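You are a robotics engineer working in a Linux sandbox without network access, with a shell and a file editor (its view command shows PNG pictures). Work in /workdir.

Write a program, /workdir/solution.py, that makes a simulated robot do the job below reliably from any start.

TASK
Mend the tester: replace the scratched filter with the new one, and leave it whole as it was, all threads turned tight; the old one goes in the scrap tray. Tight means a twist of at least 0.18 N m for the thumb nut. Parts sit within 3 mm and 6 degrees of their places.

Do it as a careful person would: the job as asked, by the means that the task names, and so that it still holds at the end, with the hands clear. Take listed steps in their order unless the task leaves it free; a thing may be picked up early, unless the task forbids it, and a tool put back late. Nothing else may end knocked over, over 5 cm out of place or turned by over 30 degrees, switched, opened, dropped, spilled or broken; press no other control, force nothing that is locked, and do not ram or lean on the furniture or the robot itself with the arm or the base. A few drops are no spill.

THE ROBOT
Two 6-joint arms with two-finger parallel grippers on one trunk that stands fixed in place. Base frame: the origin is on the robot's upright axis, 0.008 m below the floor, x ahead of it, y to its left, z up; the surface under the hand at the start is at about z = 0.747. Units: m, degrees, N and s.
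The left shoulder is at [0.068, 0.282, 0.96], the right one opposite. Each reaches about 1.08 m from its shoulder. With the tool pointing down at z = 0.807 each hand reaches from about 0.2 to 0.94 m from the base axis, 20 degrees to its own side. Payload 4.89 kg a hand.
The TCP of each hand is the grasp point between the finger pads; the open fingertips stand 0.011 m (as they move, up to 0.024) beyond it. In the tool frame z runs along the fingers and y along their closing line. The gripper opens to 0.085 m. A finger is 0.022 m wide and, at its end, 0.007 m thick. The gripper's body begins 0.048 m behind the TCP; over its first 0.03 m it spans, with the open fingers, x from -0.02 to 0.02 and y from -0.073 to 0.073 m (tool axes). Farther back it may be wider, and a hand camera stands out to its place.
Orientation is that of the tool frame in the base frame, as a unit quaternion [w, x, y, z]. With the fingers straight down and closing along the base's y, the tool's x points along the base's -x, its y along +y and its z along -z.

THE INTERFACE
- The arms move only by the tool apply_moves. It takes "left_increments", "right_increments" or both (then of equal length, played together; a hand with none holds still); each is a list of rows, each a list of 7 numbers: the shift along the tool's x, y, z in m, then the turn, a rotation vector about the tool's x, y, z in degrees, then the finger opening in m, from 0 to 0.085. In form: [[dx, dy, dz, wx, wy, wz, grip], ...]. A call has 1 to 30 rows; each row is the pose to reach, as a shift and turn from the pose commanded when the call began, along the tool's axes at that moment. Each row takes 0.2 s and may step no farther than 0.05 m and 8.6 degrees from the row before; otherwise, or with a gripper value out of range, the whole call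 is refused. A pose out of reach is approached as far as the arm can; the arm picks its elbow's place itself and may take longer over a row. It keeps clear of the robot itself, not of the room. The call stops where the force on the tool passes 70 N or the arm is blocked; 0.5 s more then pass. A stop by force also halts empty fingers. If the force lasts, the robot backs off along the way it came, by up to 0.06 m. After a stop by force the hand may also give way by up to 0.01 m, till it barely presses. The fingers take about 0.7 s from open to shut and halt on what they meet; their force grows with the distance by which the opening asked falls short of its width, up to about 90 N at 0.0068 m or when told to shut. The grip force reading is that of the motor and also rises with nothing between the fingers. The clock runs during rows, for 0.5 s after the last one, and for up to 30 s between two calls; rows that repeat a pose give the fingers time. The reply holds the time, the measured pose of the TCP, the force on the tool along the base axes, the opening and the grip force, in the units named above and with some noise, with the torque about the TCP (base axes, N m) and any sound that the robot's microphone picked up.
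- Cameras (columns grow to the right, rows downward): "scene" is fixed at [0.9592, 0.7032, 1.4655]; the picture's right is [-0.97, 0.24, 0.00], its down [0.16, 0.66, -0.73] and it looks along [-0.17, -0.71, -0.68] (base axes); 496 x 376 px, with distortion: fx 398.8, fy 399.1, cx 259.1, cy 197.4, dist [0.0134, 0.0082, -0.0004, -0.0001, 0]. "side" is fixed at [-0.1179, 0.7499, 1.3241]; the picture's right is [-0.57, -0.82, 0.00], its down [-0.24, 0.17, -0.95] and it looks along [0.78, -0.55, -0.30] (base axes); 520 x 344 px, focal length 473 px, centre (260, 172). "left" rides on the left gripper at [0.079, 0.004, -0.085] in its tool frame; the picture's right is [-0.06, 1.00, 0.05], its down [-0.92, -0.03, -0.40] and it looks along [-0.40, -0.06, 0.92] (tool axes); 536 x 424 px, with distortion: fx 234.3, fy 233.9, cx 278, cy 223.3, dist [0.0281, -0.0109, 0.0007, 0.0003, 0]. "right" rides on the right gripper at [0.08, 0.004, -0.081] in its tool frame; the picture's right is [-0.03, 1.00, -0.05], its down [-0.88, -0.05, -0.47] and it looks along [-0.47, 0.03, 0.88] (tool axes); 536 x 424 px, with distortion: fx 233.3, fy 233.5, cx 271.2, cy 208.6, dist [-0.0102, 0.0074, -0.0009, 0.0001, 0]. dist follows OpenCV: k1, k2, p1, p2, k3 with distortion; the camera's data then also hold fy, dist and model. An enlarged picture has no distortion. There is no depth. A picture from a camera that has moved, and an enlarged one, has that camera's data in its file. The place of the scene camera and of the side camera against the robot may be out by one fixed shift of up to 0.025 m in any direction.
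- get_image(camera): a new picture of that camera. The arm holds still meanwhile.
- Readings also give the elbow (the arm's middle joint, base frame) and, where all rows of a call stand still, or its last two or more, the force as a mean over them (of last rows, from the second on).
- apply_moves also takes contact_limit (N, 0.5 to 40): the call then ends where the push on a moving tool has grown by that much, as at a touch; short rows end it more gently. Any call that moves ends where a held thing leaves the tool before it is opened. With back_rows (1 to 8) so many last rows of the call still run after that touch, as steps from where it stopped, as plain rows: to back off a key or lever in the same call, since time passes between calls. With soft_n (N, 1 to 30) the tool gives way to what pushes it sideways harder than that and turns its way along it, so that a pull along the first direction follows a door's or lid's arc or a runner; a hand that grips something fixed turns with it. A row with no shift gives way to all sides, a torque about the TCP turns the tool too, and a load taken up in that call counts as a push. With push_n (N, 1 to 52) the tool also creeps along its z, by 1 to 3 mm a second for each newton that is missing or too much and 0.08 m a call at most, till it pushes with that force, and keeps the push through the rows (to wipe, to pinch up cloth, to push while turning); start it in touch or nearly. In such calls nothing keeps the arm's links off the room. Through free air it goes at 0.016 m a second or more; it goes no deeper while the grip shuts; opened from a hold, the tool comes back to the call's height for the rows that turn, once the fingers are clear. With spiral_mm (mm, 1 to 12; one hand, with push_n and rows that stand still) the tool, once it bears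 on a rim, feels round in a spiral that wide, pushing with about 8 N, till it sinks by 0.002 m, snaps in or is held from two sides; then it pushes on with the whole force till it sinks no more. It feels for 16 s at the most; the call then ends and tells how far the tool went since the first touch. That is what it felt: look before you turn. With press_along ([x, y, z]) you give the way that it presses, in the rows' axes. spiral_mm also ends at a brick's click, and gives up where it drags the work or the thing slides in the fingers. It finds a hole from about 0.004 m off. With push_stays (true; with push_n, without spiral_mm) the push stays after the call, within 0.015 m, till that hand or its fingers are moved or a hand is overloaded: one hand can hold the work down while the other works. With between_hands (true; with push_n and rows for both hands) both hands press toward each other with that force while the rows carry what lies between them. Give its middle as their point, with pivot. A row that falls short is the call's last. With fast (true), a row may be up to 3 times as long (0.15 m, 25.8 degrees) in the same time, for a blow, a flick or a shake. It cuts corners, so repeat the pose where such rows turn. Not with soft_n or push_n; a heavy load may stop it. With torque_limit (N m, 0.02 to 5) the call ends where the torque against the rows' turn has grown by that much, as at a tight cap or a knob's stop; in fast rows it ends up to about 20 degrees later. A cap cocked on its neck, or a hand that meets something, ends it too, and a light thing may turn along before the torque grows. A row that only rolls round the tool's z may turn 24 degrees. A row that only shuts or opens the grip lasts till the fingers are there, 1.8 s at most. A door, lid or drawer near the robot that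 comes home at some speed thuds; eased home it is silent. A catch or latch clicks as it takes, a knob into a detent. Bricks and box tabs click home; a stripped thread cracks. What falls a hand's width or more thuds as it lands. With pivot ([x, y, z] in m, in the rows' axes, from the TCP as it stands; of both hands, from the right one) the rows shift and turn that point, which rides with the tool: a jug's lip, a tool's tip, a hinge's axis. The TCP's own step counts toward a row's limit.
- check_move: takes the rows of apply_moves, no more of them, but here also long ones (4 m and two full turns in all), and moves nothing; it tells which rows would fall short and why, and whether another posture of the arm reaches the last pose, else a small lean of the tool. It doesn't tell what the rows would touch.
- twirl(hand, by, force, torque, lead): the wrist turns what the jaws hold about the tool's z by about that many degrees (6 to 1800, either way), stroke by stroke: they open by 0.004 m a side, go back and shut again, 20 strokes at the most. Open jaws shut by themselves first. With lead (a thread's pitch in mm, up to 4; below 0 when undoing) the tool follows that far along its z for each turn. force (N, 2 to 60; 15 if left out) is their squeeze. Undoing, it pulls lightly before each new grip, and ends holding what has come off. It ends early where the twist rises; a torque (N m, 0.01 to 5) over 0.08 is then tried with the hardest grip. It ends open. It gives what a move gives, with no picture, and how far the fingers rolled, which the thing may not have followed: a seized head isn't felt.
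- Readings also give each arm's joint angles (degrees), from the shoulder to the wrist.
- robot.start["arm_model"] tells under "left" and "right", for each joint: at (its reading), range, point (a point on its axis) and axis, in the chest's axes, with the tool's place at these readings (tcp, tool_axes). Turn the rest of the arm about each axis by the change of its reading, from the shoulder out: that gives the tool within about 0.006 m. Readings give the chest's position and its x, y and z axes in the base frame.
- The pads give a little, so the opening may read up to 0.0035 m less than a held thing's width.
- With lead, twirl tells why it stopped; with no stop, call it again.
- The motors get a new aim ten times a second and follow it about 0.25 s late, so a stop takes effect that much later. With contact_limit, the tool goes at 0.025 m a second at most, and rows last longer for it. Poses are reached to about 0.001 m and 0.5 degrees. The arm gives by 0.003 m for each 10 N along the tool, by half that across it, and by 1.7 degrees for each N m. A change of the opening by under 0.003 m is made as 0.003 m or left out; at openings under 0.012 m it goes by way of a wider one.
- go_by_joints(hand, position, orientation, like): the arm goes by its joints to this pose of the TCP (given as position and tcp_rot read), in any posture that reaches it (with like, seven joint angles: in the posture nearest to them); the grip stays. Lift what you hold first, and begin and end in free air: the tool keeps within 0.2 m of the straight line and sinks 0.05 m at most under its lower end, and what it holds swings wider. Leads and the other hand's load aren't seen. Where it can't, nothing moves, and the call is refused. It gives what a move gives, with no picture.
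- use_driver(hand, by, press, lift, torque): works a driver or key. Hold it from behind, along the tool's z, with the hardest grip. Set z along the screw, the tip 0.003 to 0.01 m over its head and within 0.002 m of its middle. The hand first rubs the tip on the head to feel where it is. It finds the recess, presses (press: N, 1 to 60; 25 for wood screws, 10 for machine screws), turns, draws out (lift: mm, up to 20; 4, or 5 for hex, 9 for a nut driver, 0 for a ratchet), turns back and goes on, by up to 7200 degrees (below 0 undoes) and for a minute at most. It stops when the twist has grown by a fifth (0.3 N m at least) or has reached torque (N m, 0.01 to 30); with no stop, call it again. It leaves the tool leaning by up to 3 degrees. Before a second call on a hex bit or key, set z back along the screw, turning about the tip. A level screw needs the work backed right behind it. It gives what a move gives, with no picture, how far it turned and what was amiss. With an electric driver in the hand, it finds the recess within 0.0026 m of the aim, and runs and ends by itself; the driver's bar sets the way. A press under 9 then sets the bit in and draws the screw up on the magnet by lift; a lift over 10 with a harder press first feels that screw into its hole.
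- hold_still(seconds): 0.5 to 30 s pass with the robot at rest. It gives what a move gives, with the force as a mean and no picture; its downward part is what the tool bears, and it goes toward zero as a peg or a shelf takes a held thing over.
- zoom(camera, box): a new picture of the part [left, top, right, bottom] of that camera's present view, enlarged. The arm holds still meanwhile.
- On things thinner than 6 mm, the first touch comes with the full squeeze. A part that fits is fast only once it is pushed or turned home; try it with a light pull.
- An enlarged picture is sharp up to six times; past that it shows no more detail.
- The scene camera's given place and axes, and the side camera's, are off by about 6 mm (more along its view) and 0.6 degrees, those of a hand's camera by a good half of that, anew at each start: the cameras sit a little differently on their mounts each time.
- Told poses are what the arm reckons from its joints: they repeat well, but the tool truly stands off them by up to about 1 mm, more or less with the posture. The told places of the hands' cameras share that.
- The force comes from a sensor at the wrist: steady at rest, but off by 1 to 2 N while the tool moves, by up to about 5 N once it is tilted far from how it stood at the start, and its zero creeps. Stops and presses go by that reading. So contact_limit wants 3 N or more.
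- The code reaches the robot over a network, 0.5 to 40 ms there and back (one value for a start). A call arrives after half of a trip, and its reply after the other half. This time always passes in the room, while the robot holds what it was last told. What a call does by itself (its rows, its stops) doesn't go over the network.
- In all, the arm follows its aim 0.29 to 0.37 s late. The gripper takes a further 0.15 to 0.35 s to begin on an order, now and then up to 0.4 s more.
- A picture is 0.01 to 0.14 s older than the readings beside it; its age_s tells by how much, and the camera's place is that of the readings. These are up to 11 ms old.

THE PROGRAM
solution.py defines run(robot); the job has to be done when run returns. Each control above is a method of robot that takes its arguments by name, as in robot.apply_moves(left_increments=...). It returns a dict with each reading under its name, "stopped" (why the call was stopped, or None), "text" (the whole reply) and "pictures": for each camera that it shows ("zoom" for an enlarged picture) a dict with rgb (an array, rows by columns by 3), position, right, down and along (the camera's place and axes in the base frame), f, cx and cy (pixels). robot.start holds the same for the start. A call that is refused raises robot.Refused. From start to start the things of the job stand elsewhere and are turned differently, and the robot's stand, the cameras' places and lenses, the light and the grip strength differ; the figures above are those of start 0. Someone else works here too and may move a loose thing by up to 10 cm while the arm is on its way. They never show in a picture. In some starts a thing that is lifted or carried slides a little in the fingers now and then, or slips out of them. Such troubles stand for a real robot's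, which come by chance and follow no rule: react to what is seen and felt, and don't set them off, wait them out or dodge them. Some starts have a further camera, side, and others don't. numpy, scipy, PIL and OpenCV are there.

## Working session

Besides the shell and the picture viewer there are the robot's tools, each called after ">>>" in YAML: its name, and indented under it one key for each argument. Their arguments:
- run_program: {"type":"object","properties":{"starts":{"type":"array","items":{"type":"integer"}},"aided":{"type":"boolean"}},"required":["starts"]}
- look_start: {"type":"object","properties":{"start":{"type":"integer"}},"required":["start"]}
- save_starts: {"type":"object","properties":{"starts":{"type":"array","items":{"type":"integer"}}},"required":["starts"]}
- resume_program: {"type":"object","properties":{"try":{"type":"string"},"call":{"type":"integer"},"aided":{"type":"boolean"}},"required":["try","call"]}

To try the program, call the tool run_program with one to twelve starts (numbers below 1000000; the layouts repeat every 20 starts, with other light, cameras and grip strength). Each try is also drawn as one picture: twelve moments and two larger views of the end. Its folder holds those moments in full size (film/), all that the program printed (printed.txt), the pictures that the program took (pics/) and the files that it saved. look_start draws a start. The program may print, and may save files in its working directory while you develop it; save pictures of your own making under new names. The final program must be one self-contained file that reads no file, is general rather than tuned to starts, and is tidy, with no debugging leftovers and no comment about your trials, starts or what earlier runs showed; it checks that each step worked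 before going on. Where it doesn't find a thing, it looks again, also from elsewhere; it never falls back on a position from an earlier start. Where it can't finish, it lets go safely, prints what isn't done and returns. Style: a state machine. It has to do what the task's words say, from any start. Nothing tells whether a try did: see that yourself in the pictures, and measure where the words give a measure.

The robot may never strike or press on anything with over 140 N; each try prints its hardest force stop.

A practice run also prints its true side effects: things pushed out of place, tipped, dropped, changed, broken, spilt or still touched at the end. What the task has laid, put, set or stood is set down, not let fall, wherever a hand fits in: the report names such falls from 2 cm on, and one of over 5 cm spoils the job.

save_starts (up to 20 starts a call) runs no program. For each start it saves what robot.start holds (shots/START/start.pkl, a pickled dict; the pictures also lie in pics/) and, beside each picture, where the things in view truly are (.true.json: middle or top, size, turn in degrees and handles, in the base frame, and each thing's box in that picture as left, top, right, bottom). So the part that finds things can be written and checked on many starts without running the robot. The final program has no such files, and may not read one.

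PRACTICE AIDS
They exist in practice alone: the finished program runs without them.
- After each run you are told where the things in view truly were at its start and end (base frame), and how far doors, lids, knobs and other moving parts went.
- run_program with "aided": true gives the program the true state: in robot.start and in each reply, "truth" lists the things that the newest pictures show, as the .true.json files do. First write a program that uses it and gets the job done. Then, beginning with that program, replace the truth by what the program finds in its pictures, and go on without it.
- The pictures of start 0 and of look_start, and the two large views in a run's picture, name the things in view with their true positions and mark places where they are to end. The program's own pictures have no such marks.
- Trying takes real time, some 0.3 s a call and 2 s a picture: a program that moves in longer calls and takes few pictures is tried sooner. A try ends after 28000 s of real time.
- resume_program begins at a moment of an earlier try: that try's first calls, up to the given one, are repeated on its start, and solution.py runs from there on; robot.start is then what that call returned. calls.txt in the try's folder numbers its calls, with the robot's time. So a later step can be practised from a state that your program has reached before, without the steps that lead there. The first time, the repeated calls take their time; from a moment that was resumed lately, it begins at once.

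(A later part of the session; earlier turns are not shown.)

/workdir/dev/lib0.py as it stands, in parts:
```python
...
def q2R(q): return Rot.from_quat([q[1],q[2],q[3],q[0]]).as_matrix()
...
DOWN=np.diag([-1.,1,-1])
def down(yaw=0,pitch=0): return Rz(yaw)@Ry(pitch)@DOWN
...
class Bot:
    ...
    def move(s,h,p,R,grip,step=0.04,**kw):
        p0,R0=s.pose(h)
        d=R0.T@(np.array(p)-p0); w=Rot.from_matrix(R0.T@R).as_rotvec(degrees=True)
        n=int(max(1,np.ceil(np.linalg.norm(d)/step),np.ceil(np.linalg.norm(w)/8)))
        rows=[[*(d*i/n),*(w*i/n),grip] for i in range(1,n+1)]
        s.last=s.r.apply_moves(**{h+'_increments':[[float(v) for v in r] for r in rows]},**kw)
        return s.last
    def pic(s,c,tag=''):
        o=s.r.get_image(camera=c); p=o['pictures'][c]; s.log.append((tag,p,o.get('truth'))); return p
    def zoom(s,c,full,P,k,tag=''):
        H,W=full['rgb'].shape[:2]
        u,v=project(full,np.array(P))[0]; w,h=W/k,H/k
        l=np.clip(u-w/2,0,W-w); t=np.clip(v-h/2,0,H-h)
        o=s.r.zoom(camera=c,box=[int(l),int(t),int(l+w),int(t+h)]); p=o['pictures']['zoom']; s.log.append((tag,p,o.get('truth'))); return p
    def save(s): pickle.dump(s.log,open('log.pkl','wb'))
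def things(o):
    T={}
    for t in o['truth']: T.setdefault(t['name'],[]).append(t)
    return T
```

>>> run_program:
  starts: [4]
  aided: true

```text
start 4: the program ran to its end; ended at 7 s after 20 calls; force stops 0; side effects: none; picture: runs/002_start4/film.png
truly, at the start (base frame, m): tester base middle [0.733, 0.089, 0.805], turned -92.0 degrees; new filter middle [0.694, -0.062, 0.749], turned -136.0 degrees; stage plate middle [0.733, 0.089, 0.79], turned -92.0 degrees; eyepiece bridge middle [0.733, 0.089, 0.857], turned -92.0 degrees; spacer tube middle [0.736, 0.147, 0.821], turned -92.0 degrees; spacer tube middle [0.731, 0.031, 0.821], turned -92.0 degrees; thumb nut middle [0.736, 0.147, 0.862], turned -92.0 degrees; thumb nut middle [0.731, 0.031, 0.862], turned -92.0 degrees; scratched filter middle [0.733, 0.089, 0.78], turned -92.0 degrees; scrap top [0.749, -0.195, 0.747], turned -101.0 degrees; yellow t-shirt middle [0.683, 0.567, 0.764], its own corners (two of the hem, then the upper outer ends) [[0.68, 0.646, 0.734], [0.687, 0.574, 0.734], [0.585, 0.519, 0.733], [0.761, 0.621, 0.733]], the middle of its top edge [0.66, 0.483, 0.737], 21% lying open; scrap tray middle [0.749, -0.195, 0.754], turned -101.0 degrees; teal cloth middle [0.662, -0.51, 0.756], its own corners [[0.658, -0.467, 0.737], [0.575, -0.476, 0.751], [0.638, -0.46, 0.786], [0.797, -0.516, 0.733]], 18% lying open
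truly, at the end (base frame, m): tester base middle [0.733, 0.089, 0.805], turned -92.0 degrees; new filter middle [0.694, -0.062, 0.749], turned -136.0 degrees; stage plate middle [0.733, 0.089, 0.79], turned -92.0 degrees; eyepiece bridge middle [0.733, 0.089, 0.857], turned -92.0 degrees; spacer tube middle [0.736, 0.147, 0.821], turned -92.0 degrees; spacer tube middle [0.731, 0.031, 0.821], turned -92.0 degrees; thumb nut middle [0.736, 0.147, 0.862], turned -92.0 degrees; thumb nut middle [0.731, 0.031, 0.862], turned -92.0 degrees; scratched filter middle [0.733, 0.089, 0.78], turned -92.0 degrees; scrap top [0.749, -0.195, 0.747], turned -101.0 degrees; work board middle [0.688, 0.017, 0.744], turned -84.0 degrees; leaflet middle [0.963, 0.032, 0.865], turned -91.0 degrees; scrap tray middle [0.749, -0.195, 0.754], turned -101.0 degrees; teal cloth middle [0.662, -0.51, 0.756], its own corners [[0.658, -0.467, 0.737], [0.575, -0.476, 0.751], [0.638, -0.46, 0.786], [0.797, -0.516, 0.733]], 18% lying open
name': 'thumb nut', 'centre': [0.731, 0.031, 0.862], 'size': [0.026, 0.026, 0.014], 'yaw': -92.0, 'tilt': 0, 'foot_top_z': [0.855, 0.869]}, {'name': 'scratched filter', 'centre': [0.733, 0.089, 0.78], 'size': [0.05, 0.05, 0.012], 'yaw': -92.0, 'tilt': 0, 'foot_top_z': [0.774, 0.785]}, {'name': 'scrap', 'top': [0.749, -0.195, 0.747], 'size': [0.094, 0.094], 'yaw': -101.0}, {'name': 'yellow t-shirt', 'centre': [0.683, 0.567, 0.764], 'corners': [[0.565, 0.521, 0.74], [0.648, 0.468, 0.734], [0.783, 0.636, 0.736], [0.735, 0.667, 0.736]], 'top_z': 0.843, 'own_corners': [[0.68, 0.646, 0.734], [0.687, 0.574, 0.734], [0.585, 0.519, 0.733], [0.761, 0.621, 0.733]], 'lies_open': 0.21, 'neck': [0.66, 0.483, 0.737]}, {'name': 'scrap tray', 'centre': [0.749, -0.195, 0.754], 'size':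 [0.1, 0.1, 0.021], 'yaw': -101.0, 'tilt': 0, 'foot_top_z': [0.743, 0.764]}, {'name': 'teal cloth', 'centre': [0.662, -0.51, 0.756], 'corners': [[0.582, -0.515, 0.766], [0.763, -0.572, 0.743], [0.794, -0.503, 0.737], [0.575, -0.476, 0.751]], 'top_z': 0.799, 'own_corners': [[0.658, -0.467, 0.737], [0.575, -0.476, 0.751], [0.638, -0.46, 0.786], [0.797, -0.516, 0.733]], 'lies_open': 0.18}]
{'position': array([0.2837, 0.7859, 1.1497]), 'right': array([-0.8837, -0.468 ,  0.    ]), 'down': array([-0.1048,  0.1978, -0.9746]), 'along': array([ 0.4562, -0.8613, -0.2238]), 'f': 1778.8, 'cx': 392.4, 'cy': -113.9, 'age_s': 0.069, 'rgb': (375, 496, 3)}
5.96 times; it has an f, cx and cy of its own
clock: 2.6
left_position: [0.7332, 0.0882, 0.9755]
left_tcp_rot: [0.0, 0.0, 1.0, 0.001]
left_contact_force: [0.1, -0.8, 0.3]
left_ft_torque: [0.1, 0.04, 0.01]
left_width: 0.0852
left_gripper_force: 0.1
left_joint angles: [16.0, 37.0, 0.0, 65.1, 102.0, 90.1, 16.0]
left_elbow: [0.3039, 0.343, 1.3]
right_position: [0.6146, -0.2473, 1.108]
right_tcp_rot: [0.0, 0.0, 1.0, 0.0]
right_contact_force: [-0.3, -0.5, 0.3]
right_ft_torque: [0.08, -0.04, 0.0]
right_width: 0.0852
right_gripper_force: 0.2
right_joint angles: [4.0, 10.0, 0.0, 84.1, 94.2, 90.0, 4.0]
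right_elbow: [0.1329, -0.4081, 1.378]
left joints allow a turn about the tool's z of: [190.0, -160.0]
chest position: [0.0, -0.0003, 0.9601]
chest axes: [[1.0, -0.0001, 0.0], [0.0001, 1.0, 0.0001], [0.0, -0.0001, 1.0]]
[]
{'position': array([0.6474, 0.0818, 1.0597]), 'right': array([0.0699, 0.9951, 0.0699]), 'down': array([ 0.8767, -0.0947,  0.4716]), 'along': array([ 0.476 ,  0.0283, -0.879 ]), 'f': 707.4, 'cx': 281.5, 'cy': 333.0, 'age_s': 0.043, 'rgb': (421, 536, 3)}
```

```bash
cd /workdir; ls -R runs/002_start4; cat runs/002_start4/calls.txt | cut -c1-200; cat > dev/mont.py <<'E'
import sys
from PIL import Image, ImageDraw
out=sys.argv[1]; nc=int(sys.argv[2]); fs=sys.argv[3:]
ims=[Image.open(f).convert('RGB') for f in fs]
W=max(i.width for i in ims); H=max(i.height for i in ims)
M=Image.new('RGB',(W*nc,H*((len(ims)+nc-1)//nc)))
for i,(im,f) in enumerate(zip(ims,fs)):
    ImageDraw.Draw(im).text((3,3),f[-32:],fill=(255,255,0))
    M.paste(im,((i%nc)*W,(i//nc)*H))
M.save(out)
E
python3 dev/mont.py dev/a.png 3 $(ls runs/002_start4/pics/*.png | grep -v 000_ | head -9);python3 dev/mont.py dev/b.png 3 $(ls runs/002_start4/pics/*.png | grep -v 000_ | tail -n +10)
```

```text
runs/002_start4:
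calls.txt
film
film.png
log.pkl
pics
printed.txt
solution.py

runs/002_start4/film:
00_0s.png
01_0s.png
02_0s.png
03_5s.png
04_5s.png
05_5s.png
06_5s.png
07_5s.png
08_5s.png
09_7s.png
10_7s.png
11_7s.png

runs/002_start4/pics:
000_left.json
000_left.png
000_right.json
000_right.png
000_scene.json
000_scene.png
000_side.json
000_side.png
001_zoom.json
001_zoom.png
002_zoom.json
002_zoom.png
003_zoom.json
003_zoom.png
005_left.json
005_left.png
006_zoom.json
006_zoom.png
007_zoom.json
007_zoom.png
009_left.json
009_left.png
010_zoom.json
010_zoom.png
011_zoom.json
011_zoom.png
012_zoom.json
012_zoom.png
015_left.json
015_left.png
017_left.json
017_left.png
018_zoom.json
018_zoom.png
019_zoom.json
019_zoom.png
020_zoom.json
020_zoom.png
021_zoom.json
021_zoom.png
1 0.0 s zoom
2 0.1 s zoom
3 0.1 s zoom
4 2.6 s apply_moves
5 2.6 s get_image
6 2.6 s zoom
7 2.6 s zoom
8 3.7 s apply_moves
9 3.8 s get_image
10 3.8 s zoom
11 3.8 s zoom
12 3.8 s zoom
13 5.3 s apply_moves
14 5.3 s get_image
15 6.8 s apply_moves
16 6.8 s get_image
17 6.9 s zoom
18 6.9 s zoom
19 6.9 s zoom
20 6.9 s zoom
```

View /workdir/dev/a.png

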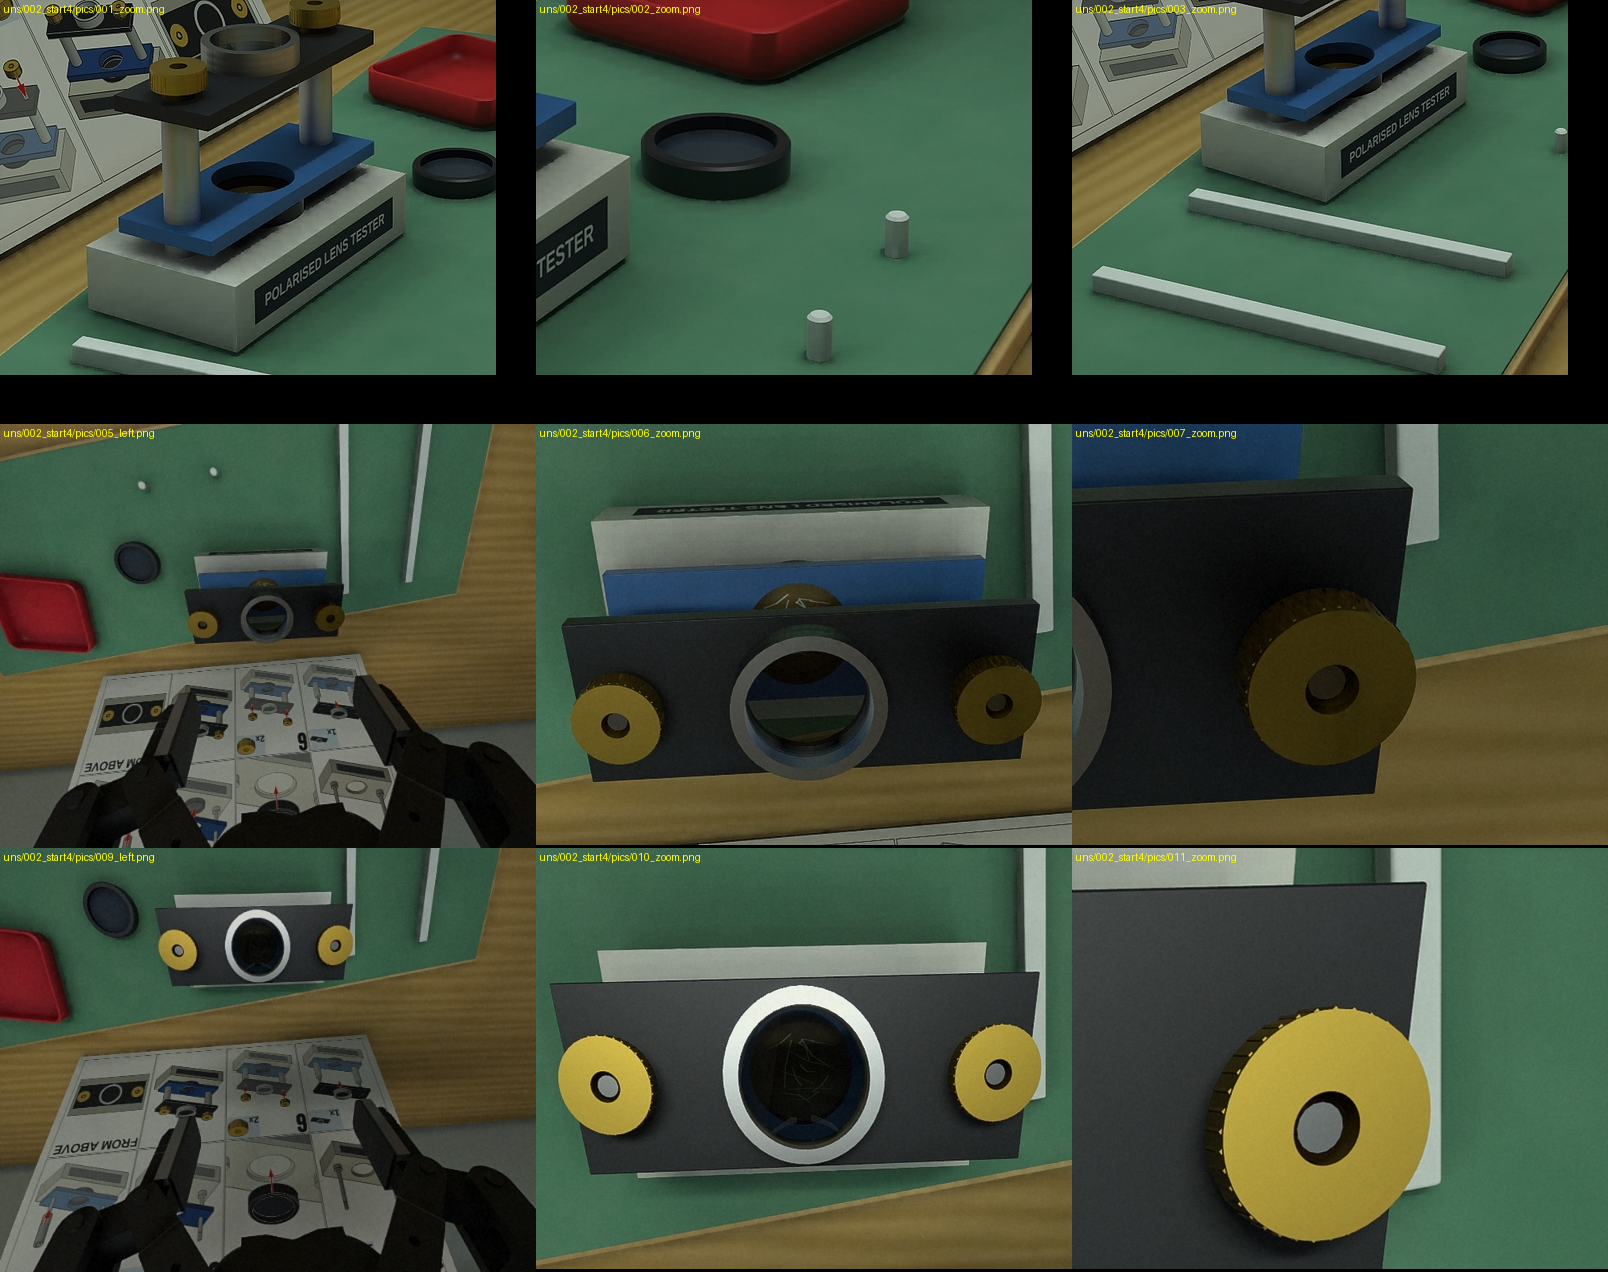

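View /workdir/dev/b.png

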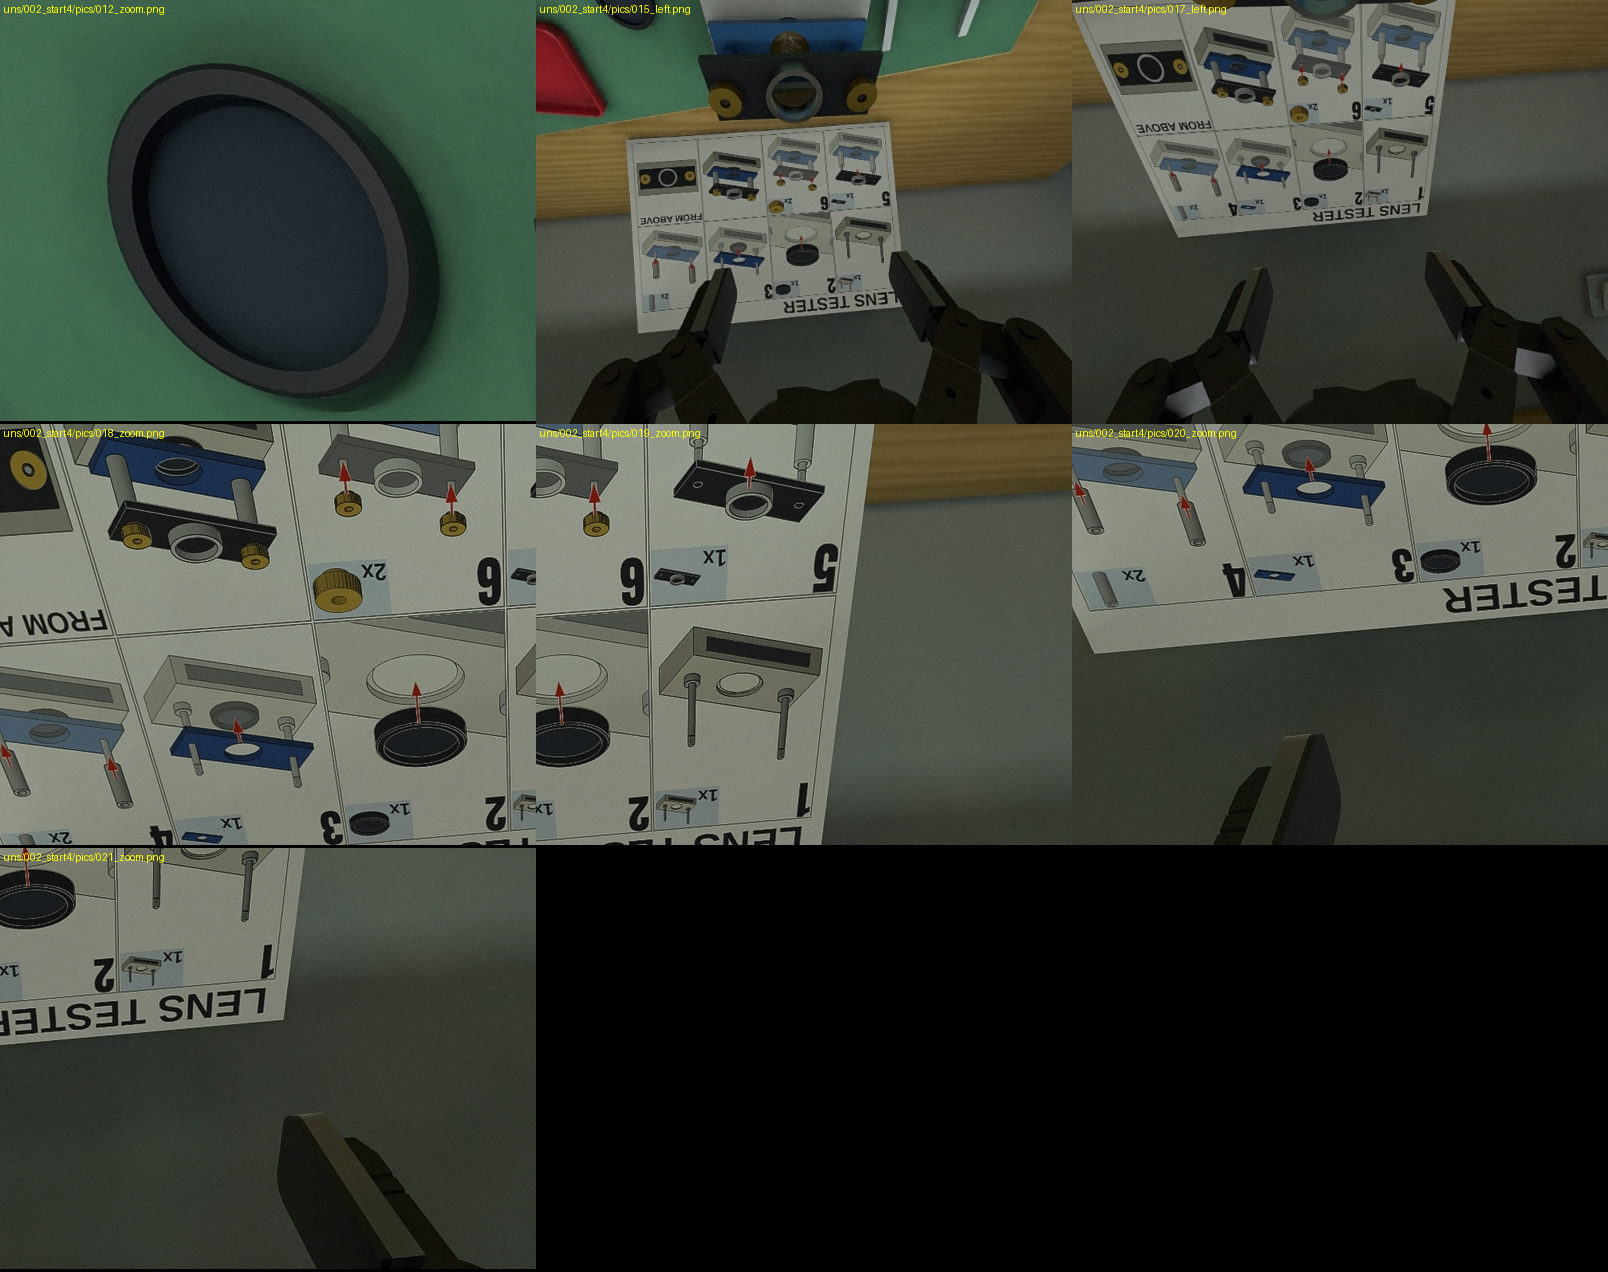

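```bash
cd /workdir; cat dev/lib0.py > solution.py; cat >> solution.py <<'E'
def short(o):
    return '\n'.join(l for l in o['text'].split('\n') if not l.startswith(('right','chest','left_elbow')))
def run(robot):
    b=Bot(robot)
    T=things(robot.start)
    c=np.array(T['tester base'][0]['centre'])
    n=np.array(T['thumb nut'][0]['centre']); foot=T['thumb nut'][0]['foot_top_z'][0]
    sc=robot.start['pictures']['scene']
    def tr():
        b.zoom('scene',sc,n+[0,0,0.01],6)
        for t in b.log[-1][2]:
            if t['name'] in('thumb nut','tester base'): print('   ',t['name'],t['centre'],t['yaw'],t['foot_top_z'])
    b.move('left',[n[0],n[1],foot+0.08],down(0),0.04)
    b.move('left',[n[0],n[1],foot+0.027],down(0),0.04,step=0.02)
    b.zoom('scene',sc,n+[0,0,0.06],2.5)
    o=b.move('left',[n[0],n[1],foot+0.027],down(0),0.024); print(short(o))
    tr()
    o=robot.twirl(hand='left',by=-360,force=30,lead=-1.5,torque=0.6); print(short(o)); print(o.keys()); tr()
    o=robot.twirl(hand='left',by=-720,lead=-1.5); print(short(o)); tr()
    o=robot.twirl(hand='left',by=-720,lead=-1.5); print(short(o)); tr()
    b.save()
E
```

```text
(no output)
```

>>> run_program:
  starts: [4]
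  aided: true

```text
start 4: the program ran to its end; ended at 184 s after 11 calls; force stops 0; side effects: the hand isn't clear of pt nut0; pt nut0 was turned back after it was tightened; picture: runs/003_start4/film.png
truly, at the start (base frame, m): tester base middle [0.733, 0.089, 0.805], turned -92.0 degrees; new filter middle [0.694, -0.062, 0.749], turned -136.0 degrees; stage plate middle [0.733, 0.089, 0.79], turned -92.0 degrees; eyepiece bridge middle [0.733, 0.089, 0.857], turned -92.0 degrees; spacer tube middle [0.736, 0.147, 0.821], turned -92.0 degrees; spacer tube middle [0.731, 0.031, 0.821], turned -92.0 degrees; thumb nut middle [0.736, 0.147, 0.862], turned -92.0 degrees; thumb nut middle [0.731, 0.031, 0.862], turned -92.0 degrees; scratched filter middle [0.733, 0.089, 0.78], turned -92.0 degrees; scrap top [0.749, -0.195, 0.747], turned -101.0 degrees; yellow t-shirt middle [0.683, 0.567, 0.764], its own corners (two of the hem, then the upper outer ends) [[0.68, 0.646, 0.734], [0.687, 0.574, 0.734], [0.585, 0.519, 0.733], [0.761, 0.621, 0.733]], the middle of its top edge [0.66, 0.483, 0.737], 21% lying open; scrap tray middle [0.749, -0.195, 0.754], turned -101.0 degrees; teal cloth middle [0.662, -0.51, 0.756], its own corners [[0.658, -0.467, 0.737], [0.575, -0.476, 0.751], [0.638, -0.46, 0.786], [0.797, -0.516, 0.733]], 18% lying open
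truly, at the end (base frame, m): tester base middle [0.732, 0.09, 0.805], turned -93.0 degrees; new filter middle [0.694, -0.062, 0.749], turned -136.0 degrees; stage plate middle [0.733, 0.09, 0.79], turned -93.0 degrees; eyepiece bridge middle [0.733, 0.09, 0.857], turned -93.0 degrees; spacer tube middle [0.735, 0.148, 0.821], turned -93.0 degrees; spacer tube middle [0.73, 0.033, 0.821], turned -93.0 degrees; thumb nut middle [0.735, 0.148, 0.868], turned -104.0 degrees; thumb nut middle [0.73, 0.033, 0.862], turned -93.0 degrees; scratched filter middle [0.733, 0.09, 0.78], turned -93.0 degrees; scrap top [0.749, -0.195, 0.747], turned -101.0 degrees; work board middle [0.688, 0.017, 0.744], turned -84.0 degrees; leaflet middle [0.963, 0.032, 0.865], turned -91.0 degrees; scrap tray middle [0.749, -0.195, 0.754], turned -101.0 degrees; yellow t-shirt middle [0.683, 0.567, 0.764], its own corners (two of the hem, then the upper outer ends) [[0.68, 0.646, 0.734], [0.687, 0.574, 0.734], [0.585, 0.519, 0.733], [0.761, 0.621, 0.733]], the middle of its top edge [0.66, 0.483, 0.737], 21% lying open; teal cloth middle [0.662, -0.51, 0.756], its own corners [[0.658, -0.467, 0.737], [0.575, -0.476, 0.751], [0.638, -0.46, 0.786], [0.797, -0.516, 0.733]], 18% lying open

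left_position: [0.7362, 0.147, 0.8819]
left_tcp_rot: [0.002, -0.001, 1.0, 0.002]
left_contact_force: [-0.3, -0.5, 0.3]
left_ft_torque: [0.04, -0.07, 0.03]
left_width: 0.026
left_gripper_force: 18.3
left_joint angles: [11.5, 38.3, 0.0, 77.4, 115.8, 90.2, 11.5]
left joints allow a turn about the tool's z of: [180.0, -160.0]
    tester base [0.733, 0.089, 0.805] -92.0 [0.743, 0.866]
    thumb nut [0.736, 0.147, 0.862] -92.0 [0.855, 0.869]
    thumb nut [0.731, 0.032, 0.862] -92.0 [0.855, 0.869]
clock: 44.5
left_position: [0.7353, 0.1465, 0.8831]
left_tcp_rot: [0.003, 0.0, 1.0, 0.005]
left_contact_force: [-0.1, 0.8, -0.2]
left_mean force: [0.29, 0.74, -0.2]
left_ft_torque: [-0.12, -0.02, 0.0]
left_width: 0.0387
left_gripper_force: 0.1
left_joint angles: [11.6, 38.1, 0.0, 77.4, 115.7, 90.6, 11.6]
fingers rolled: -360.0
strokes: 4
dict_keys(['stopped', 'text', 'clock', 'left_position', 'left_tcp_rot', 'left_contact_force', 'left_mean force', 'left_ft_torque', 'left_width', 'left_gripper_force', 'left_joint angles', 'left_elbow', 'right_position', 'right_tcp_rot', 'right_contact_force', 'right_mean force', 'right_ft_torque', 'right_width', 'right_gripper_force', 'right_joint angles', 'right_elbow', 'chest position', 'chest axes', 'fingers rolled', 'strokes', 'truth', 'pictures'])
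    tester base [0.733, 0.089, 0.805] -92.0 [0.743, 0.866]
    thumb nut [0.735, 0.147, 0.863] -93.0 [0.856, 0.87]
    thumb nut [0.731, 0.032, 0.862] -92.0 [0.855, 0.869]
clock: 115.4
left_position: [0.7358, 0.147, 0.8862]
left_tcp_rot: [0.001, -0.001, 1.0, 0.005]
left_contact_force: [0.2, -0.2, 0.5]
left_mean force: [-0.01, -0.25, 0.41]
left_ft_torque: [0.04, 0.02, 0.01]
left_width: 0.0387
left_gripper_force: 0.1
left_joint angles: [11.6, 38.1, 0.0, 77.0, 115.1, 90.6, 11.7]
fingers rolled: -720.0
strokes: 6
    tester base [0.733, 0.09, 0.805] -92.0 [0.743, 0.866]
    thumb nut [0.735, 0.148, 0.866] -96.0 [0.858, 0.873]
    thumb nut [0.731, 0.032, 0.862] -92.0 [0.855, 0.869]
clock: 184.4
left_position: [0.7351, 0.1476, 0.8893]
left_tcp_rot: [0.004, -0.002, 1.0, 0.007]
left_contact_force: [-0.3, -0.3, 0.6]
left_mean force: [-0.35, 0.17, 0.59]
left_ft_torque: [0.05, -0.05, -0.01]
left_width: 0.0393
left_gripper_force: 0.2
left_joint angles: [11.7, 37.7, 0.0, 77.3, 115.3, 90.9, 11.9]
fingers rolled: -720.0
strokes: 6
    tester base [0.732, 0.09, 0.805] -93.0 [0.743, 0.866]
    thumb nut [0.735, 0.148, 0.868] -104.0 [0.861, 0.875]
    thumb nut [0.73, 0.033, 0.862] -93.0 [0.855, 0.869]
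```

```bash
cd /workdir; R=$(ls -d runs/* | tail -1); cat $R/printed.txt | cut -c1-400; python3 dev/mont.py dev/a.png 3 $(ls $R/pics/*.png | grep -v 000_ )
```

```text
clock: 5.2
left_position: [0.7362, 0.147, 0.8819]
left_tcp_rot: [0.002, -0.001, 1.0, 0.002]
left_contact_force: [-0.3, -0.5, 0.3]
left_ft_torque: [0.04, -0.07, 0.03]
left_width: 0.026
left_gripper_force: 18.3
left_joint angles: [11.5, 38.3, 0.0, 77.4, 115.8, 90.2, 11.5]
left joints allow a turn about the tool's z of: [180.0, -160.0]
    tester base [0.733, 0.089, 0.805] -92.0 [0.743, 0.866]
    thumb nut [0.736, 0.147, 0.862] -92.0 [0.855, 0.869]
    thumb nut [0.731, 0.032, 0.862] -92.0 [0.855, 0.869]
clock: 44.5
left_position: [0.7353, 0.1465, 0.8831]
left_tcp_rot: [0.003, 0.0, 1.0, 0.005]
left_contact_force: [-0.1, 0.8, -0.2]
left_mean force: [0.29, 0.74, -0.2]
left_ft_torque: [-0.12, -0.02, 0.0]
left_width: 0.0387
left_gripper_force: 0.1
left_joint angles: [11.6, 38.1, 0.0, 77.4, 115.7, 90.6, 11.6]
fingers rolled: -360.0
strokes: 4
dict_keys(['stopped', 'text', 'clock', 'left_position', 'left_tcp_rot', 'left_contact_force', 'left_mean force', 'left_ft_torque', 'left_width', 'left_gripper_force', 'left_joint angles', 'left_elbow', 'right_position', 'right_tcp_rot', 'right_contact_force', 'right_mean force', 'right_ft_torque', 'right_width', 'right_gripper_force', 'right_joint angles', 'right_elbow', 'chest position', 'chest a
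    tester base [0.733, 0.089, 0.805] -92.0 [0.743, 0.866]
    thumb nut [0.735, 0.147, 0.863] -93.0 [0.856, 0.87]
    thumb nut [0.731, 0.032, 0.862] -92.0 [0.855, 0.869]
clock: 115.4
left_position: [0.7358, 0.147, 0.8862]
left_tcp_rot: [0.001, -0.001, 1.0, 0.005]
left_contact_force: [0.2, -0.2, 0.5]
left_mean force: [-0.01, -0.25, 0.41]
left_ft_torque: [0.04, 0.02, 0.01]
left_width: 0.0387
left_gripper_force: 0.1
left_joint angles: [11.6, 38.1, 0.0, 77.0, 115.1, 90.6, 11.7]
fingers rolled: -720.0
strokes: 6
    tester base [0.733, 0.09, 0.805] -92.0 [0.743, 0.866]
    thumb nut [0.735, 0.148, 0.866] -96.0 [0.858, 0.873]
    thumb nut [0.731, 0.032, 0.862] -92.0 [0.855, 0.869]
clock: 184.4
left_position: [0.7351, 0.1476, 0.8893]
left_tcp_rot: [0.004, -0.002, 1.0, 0.007]
left_contact_force: [-0.3, -0.3, 0.6]
left_mean force: [-0.35, 0.17, 0.59]
left_ft_torque: [0.05, -0.05, -0.01]
left_width: 0.0393
left_gripper_force: 0.2
left_joint angles: [11.7, 37.7, 0.0, 77.3, 115.3, 90.9, 11.9]
fingers rolled: -720.0
strokes: 6
    tester base [0.732, 0.09, 0.805] -93.0 [0.743, 0.866]
    thumb nut [0.735, 0.148, 0.868] -104.0 [0.861, 0.875]
    thumb nut [0.73, 0.033, 0.862] -93.0 [0.855, 0.869]
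```

View /workdir/dev/a.png

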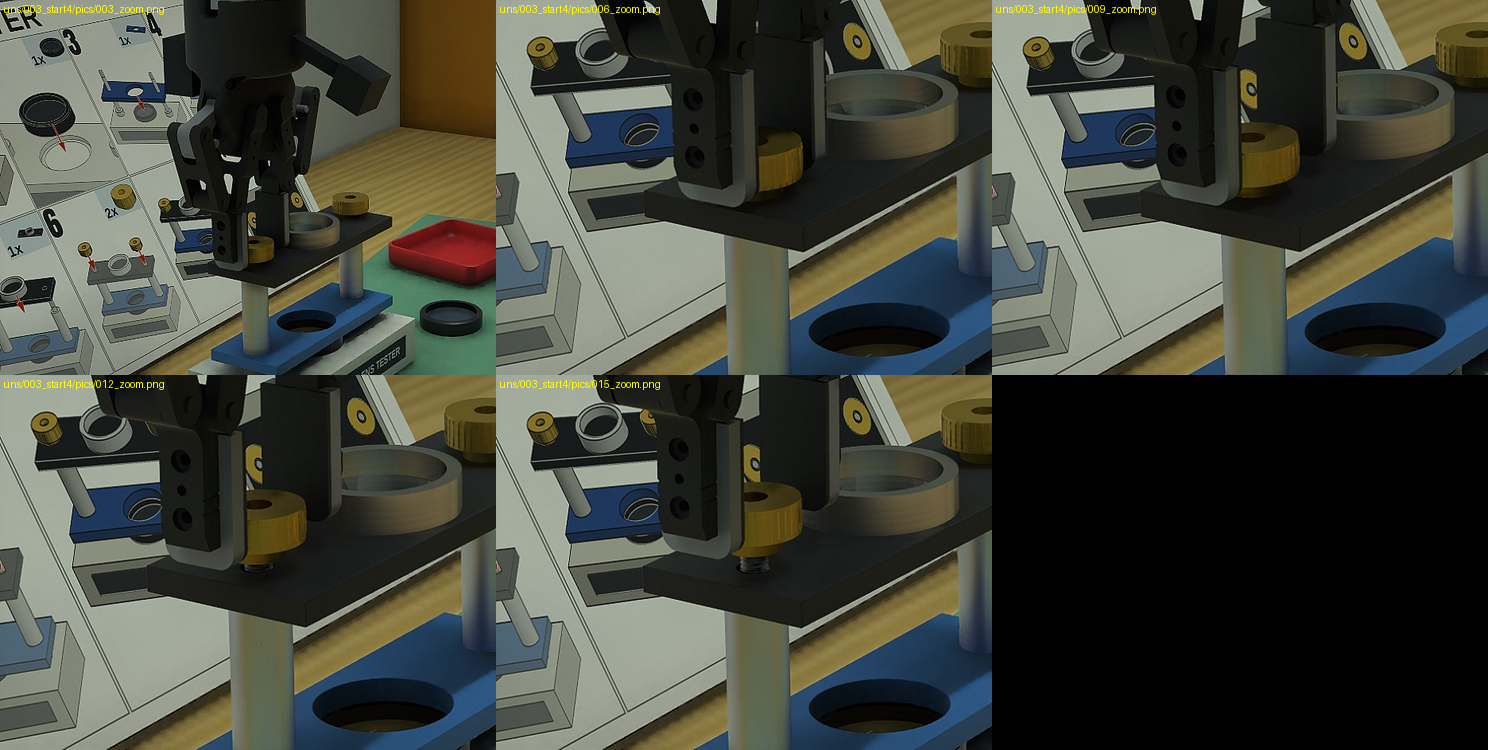

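```bash
cd /workdir; cat dev/lib0.py > solution.py; cat >> solution.py <<'E'
def line(o,tag=''):
    h='left'
    R=q2R(o[h+'_tcp_rot']); rv=Rot.from_matrix(R@DOWN.T).as_euler('ZYX',degrees=True)
    extra={k:v for k,v in o.items() if not k.startswith(('left_','right_','chest')) and k not in('text','pictures','truth','clock') and v is not None}
    print(tag,o['clock'],o[h+'_position'],np.round(rv,2),'F',o[h+'_contact_force'],o.get(h+'_mean force'),'T',o[h+'_ft_torque'],'w',o[h+'_width'],o[h+'_gripper_force'],'j6',o[h+'_joint angles'][6],extra)
def run(robot):
    b=Bot(robot)
    T=things(robot.start)
    c=np.array(T['tester base'][0]['centre'])
    n=np.array(T['thumb nut'][0]['centre']); foot=T['thumb nut'][0]['foot_top_z'][0]
    n[:2]=[0.7356,0.1471]
    sc=robot.start['pictures']['scene']
    def rows(r,tag='',**kw):
        b.last=robot.apply_moves(left_increments=[[float(v) for v in x] for x in r],**kw); line(b.last,tag); return b.last
    def tr():
        for t in b.last['truth']:
            if t['name'] in('thumb nut','tester base'): print('   ',t['name'],t['centre'],t['yaw'],t['foot_top_z'],end='')
        print()
    line(b.move('left',[0.62,0.17,0.80],down(0),0.085),'move')
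    for i in range(2): rows([[0,0,0,0,0,0,0.085]],'hold')
    for g in (0.085,0.066,0.052,0.026,0.005):
        line(b.move('left',[0.62,0.17,0.773],down(0),g),'move')
        rows([[0,0,0,0,0,0,g]]*2,'hold')
        rows([[0,0,0.001*i,0,0,0,g] for i in range(1,26)],'touch',contact_limit=3)
        rows([[0,0,0,0,0,0,g]]*2,'hold')
    b.move('left',[0.62,0.17,0.94],down(0),0.04)
    line(b.move('left',[n[0],n[1],foot+0.08],down(-170),0.04),'over')
    line(b.move('left',[n[0],n[1],foot+0.027],down(-170),0.04,step=0.02),'down')
    rows([[0,0,0,0,0,0,0.04]]*2,'hold')
    line(b.move('left',[n[0],n[1],foot+0.027],down(-170),0.034),'fix')
    b.pic('left')
    for k in range(13):
        g=0.022
        rows([[0,0,0,0,0,0,g]],'shut')
        N=14
        try:
            rows([[0,0,-0.00125*330/360*i/N,0,0,-330*i/N,g] for i in range(1,N+1)],'turn',**({'fast':True} if k%2 else {}))
        except robot.Refused as e:
            print('refused',e)
            rows([[0,0,-0.00125*330/360*i/N,0,0,-330*i/N,g] for i in range(1,N+1)],'turn',fast=True)
        tr()
        if k>=5:
            f0=rows([[0,0,0,0,0,0,g]]*2,'hold')['left_mean force'][2]
            f1=rows([[0,0,-0.001,0,0,0,g]]*3,'pull')['left_contact_force'][2]
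            tr()
            if f1>-0.6: break
            rows([[0,0,0.001,0,0,0,g]],'unpull')
        g=0.034
        try:
            rows([[0,0,0,0,0,0,g]]+[[0,0,0,0,0,330*i/7,g] for i in range(1,8)],'back fast',fast=True)
        except robot.Refused as e:
            print('refused',e)
            rows([[0,0,0,0,0,0,g]]+[[0,0,0,0,0,330*i/N,g] for i in range(1,N+1)],'back')
    b.zoom('scene',sc,n+[0,0,0.01],6)
    f=b.pic('left'); b.zoom('left',f,n+[0,0,0.015],5)
    b.save()
E
```

```text
(no output)
```

>>> run_program:
  starts: [4]
  aided: true

```text
start 4: the program ran to its end; ended at 99 s after 56 calls; force stops 0; side effects: the hand isn't clear of pt base; pt nut0 was turned back after it was tightened; picture: runs/004_start4/film.png
truly, at the start (base frame, m): tester base middle [0.733, 0.089, 0.805], turned -92.0 degrees; new filter middle [0.694, -0.062, 0.749], turned -136.0 degrees; stage plate middle [0.733, 0.089, 0.79], turned -92.0 degrees; eyepiece bridge middle [0.733, 0.089, 0.857], turned -92.0 degrees; spacer tube middle [0.736, 0.147, 0.821], turned -92.0 degrees; spacer tube middle [0.731, 0.031, 0.821], turned -92.0 degrees; thumb nut middle [0.736, 0.147, 0.862], turned -92.0 degrees; thumb nut middle [0.731, 0.031, 0.862], turned -92.0 degrees; scratched filter middle [0.733, 0.089, 0.78], turned -92.0 degrees; scrap top [0.749, -0.195, 0.747], turned -101.0 degrees; yellow t-shirt middle [0.683, 0.567, 0.764], its own corners (two of the hem, then the upper outer ends) [[0.68, 0.646, 0.734], [0.687, 0.574, 0.734], [0.585, 0.519, 0.733], [0.761, 0.621, 0.733]], the middle of its top edge [0.66, 0.483, 0.737], 21% lying open; scrap tray middle [0.749, -0.195, 0.754], turned -101.0 degrees; teal cloth middle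 [0.662, -0.51, 0.756], its own corners [[0.658, -0.467, 0.737], [0.575, -0.476, 0.751], [0.638, -0.46, 0.786], [0.797, -0.516, 0.733]], 18% lying open
truly, at the end (base frame, m): tester base middle [0.73, 0.049, 0.805], turned -87.0 degrees; new filter middle [0.697, -0.076, 0.749], turned -135.0 degrees; stage plate middle [0.73, 0.049, 0.79], turned -87.0 degrees; eyepiece bridge middle [0.73, 0.048, 0.857], turned -87.0 degrees; spacer tube middle [0.727, 0.106, 0.821], turned -87.0 degrees; spacer tube middle [0.734, -0.009, 0.821], turned -87.0 degrees; thumb nut middle [0.726, 0.107, 0.862], turned -59.0 degrees; thumb nut middle [0.733, -0.009, 0.862], turned -86.0 degrees; scratched filter middle [0.73, 0.049, 0.78], turned -87.0 degrees; scrap top [0.752, -0.209, 0.747], turned -101.0 degrees; work board middle [0.688, 0.003, 0.744], turned -84.0 degrees; leaflet middle [0.963, 0.032, 0.865], turned -91.0 degrees; scrap tray middle [0.752, -0.209, 0.754], turned -101.0 degrees; yellow t-shirt middle [0.683, 0.567, 0.764], its own corners (two of the hem, then the upper outer ends) [[0.68, 0.646, 0.734], [0.687, 0.574, 0.734], [0.585, 0.519, 0.733], [0.761, 0.621, 0.733]], the middle of its top edge [0.66, 0.483, 0.737], 21% lying open; teal cloth middle [0.662, -0.51, 0.756], its own corners [[0.658, -0.467, 0.737], [0.575, -0.476, 0.751], [0.638, -0.46, 0.786], [0.797, -0.516, 0.733]], 18% lying open
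{"left joints allow a turn about the tool's z of": [340.0, 0.0]}
    tester base [0.733, 0.048, 0.805] -90.0 [0.743, 0.866]    thumb nut [0.733, 0.106, 0.862] -70.0 [0.855, 0.869]    thumb nut [0.734, -0.01, 0.862] -90.0 [0.855, 0.869]
refused row 2 steps farther than a row can; nothing moved
back 82.7 [0.7364, 0.1482, 0.8815] [-1.699e+02  1.000e-01 -1.140e+00] F [0.1, 0.5, -0.3] None T [-0.08, 0.01, 0.0] w 0.0341 0.1 j6 -158.2 {"left joints allow a turn about the tool's z of": [10.0, -330.0]}
shut 84.0 [0.7364, 0.1482, 0.8816] [-1.699e+02  1.000e-01 -1.140e+00] F [0.3, 0.4, -0.3] [0.09, 0.45, -0.18] T [-0.07, 0.03, 0.0] w 0.022 0.0 j6 -158.2 {"left joints allow a turn about the tool's z of": [10.0, -330.0]}
turn 87.5 [0.7366, 0.1483, 0.8825] [159.97  -0.54  -1.07] F [-0.1, 0.2, 0.8] None T [-0.04, -0.01, 0.02] w 0.022 0.1 j6 171.7 {"left joints allow a turn about the tool's z of": [340.0, 0.0]}
    tester base [0.73, 0.049, 0.805] -87.0 [0.743, 0.866]    thumb nut [0.727, 0.107, 0.862] -59.0 [0.855, 0.869]    thumb nut [0.733, -0.009, 0.862] -86.0 [0.855, 0.869]
refused row 2 steps farther than a row can; nothing moved
back 91.6 [0.7366, 0.1482, 0.8829] [-1.699e+02  1.100e-01 -1.260e+00] F [0.3, 0.2, 0.0] None T [-0.03, 0.04, 0.01] w 0.0341 0.0 j6 -158.2 {"left joints allow a turn about the tool's z of": [10.0, -330.0]}
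shut 92.9 [0.7366, 0.1482, 0.8829] [-1.699e+02  1.100e-01 -1.260e+00] F [0.1, 0.4, -0.2] [0.2, 0.13, -0.06] T [-0.06, 0.01, 0.02] w 0.022 0.0 j6 -158.2 {"left joints allow a turn about the tool's z of": [10.0, -330.0]}
turn 96.4 [0.7366, 0.1484, 0.8842] [160.08  -0.42  -1.09] F [0.4, 0.2, 0.3] None T [-0.05, 0.06, 0.0] w 0.022 0.0 j6 171.7 {"left joints allow a turn about the tool's z of": [340.0, 0.0]}
    tester base [0.73, 0.049, 0.805] -87.0 [0.743, 0.866]    thumb nut [0.726, 0.107, 0.862] -59.0 [0.855, 0.869]    thumb nut [0.733, -0.009, 0.862] -86.0 [0.855, 0.869]
hold 97.5 [0.7366, 0.1483, 0.8843] [159.97  -0.44  -1.2 ] F [0.3, 0.4, 0.3] [0.1, 0.18, 0.25] T [-0.06, 0.05, 0.01] w 0.022 0.2 j6 171.6 {"left joints allow a turn about the tool's z of": [340.0, 0.0]}
pull 98.8 [0.7367, 0.1483, 0.8852] [159.97  -0.44  -1.2 ] F [-0.3, 0.1, 0.2] [-0.19, 0.12, 0.11] T [-0.02, -0.04, 0.01] w 0.022 0.0 j6 171.6 {"left joints allow a turn about the tool's z of": [340.0, 0.0]}
    tester base [0.73, 0.049, 0.805] -87.0 [0.743, 0.866]    thumb nut [0.726, 0.107, 0.862] -59.0 [0.855, 0.869]    thumb nut [0.733, -0.009, 0.862] -86.0 [0.855, 0.869]
```

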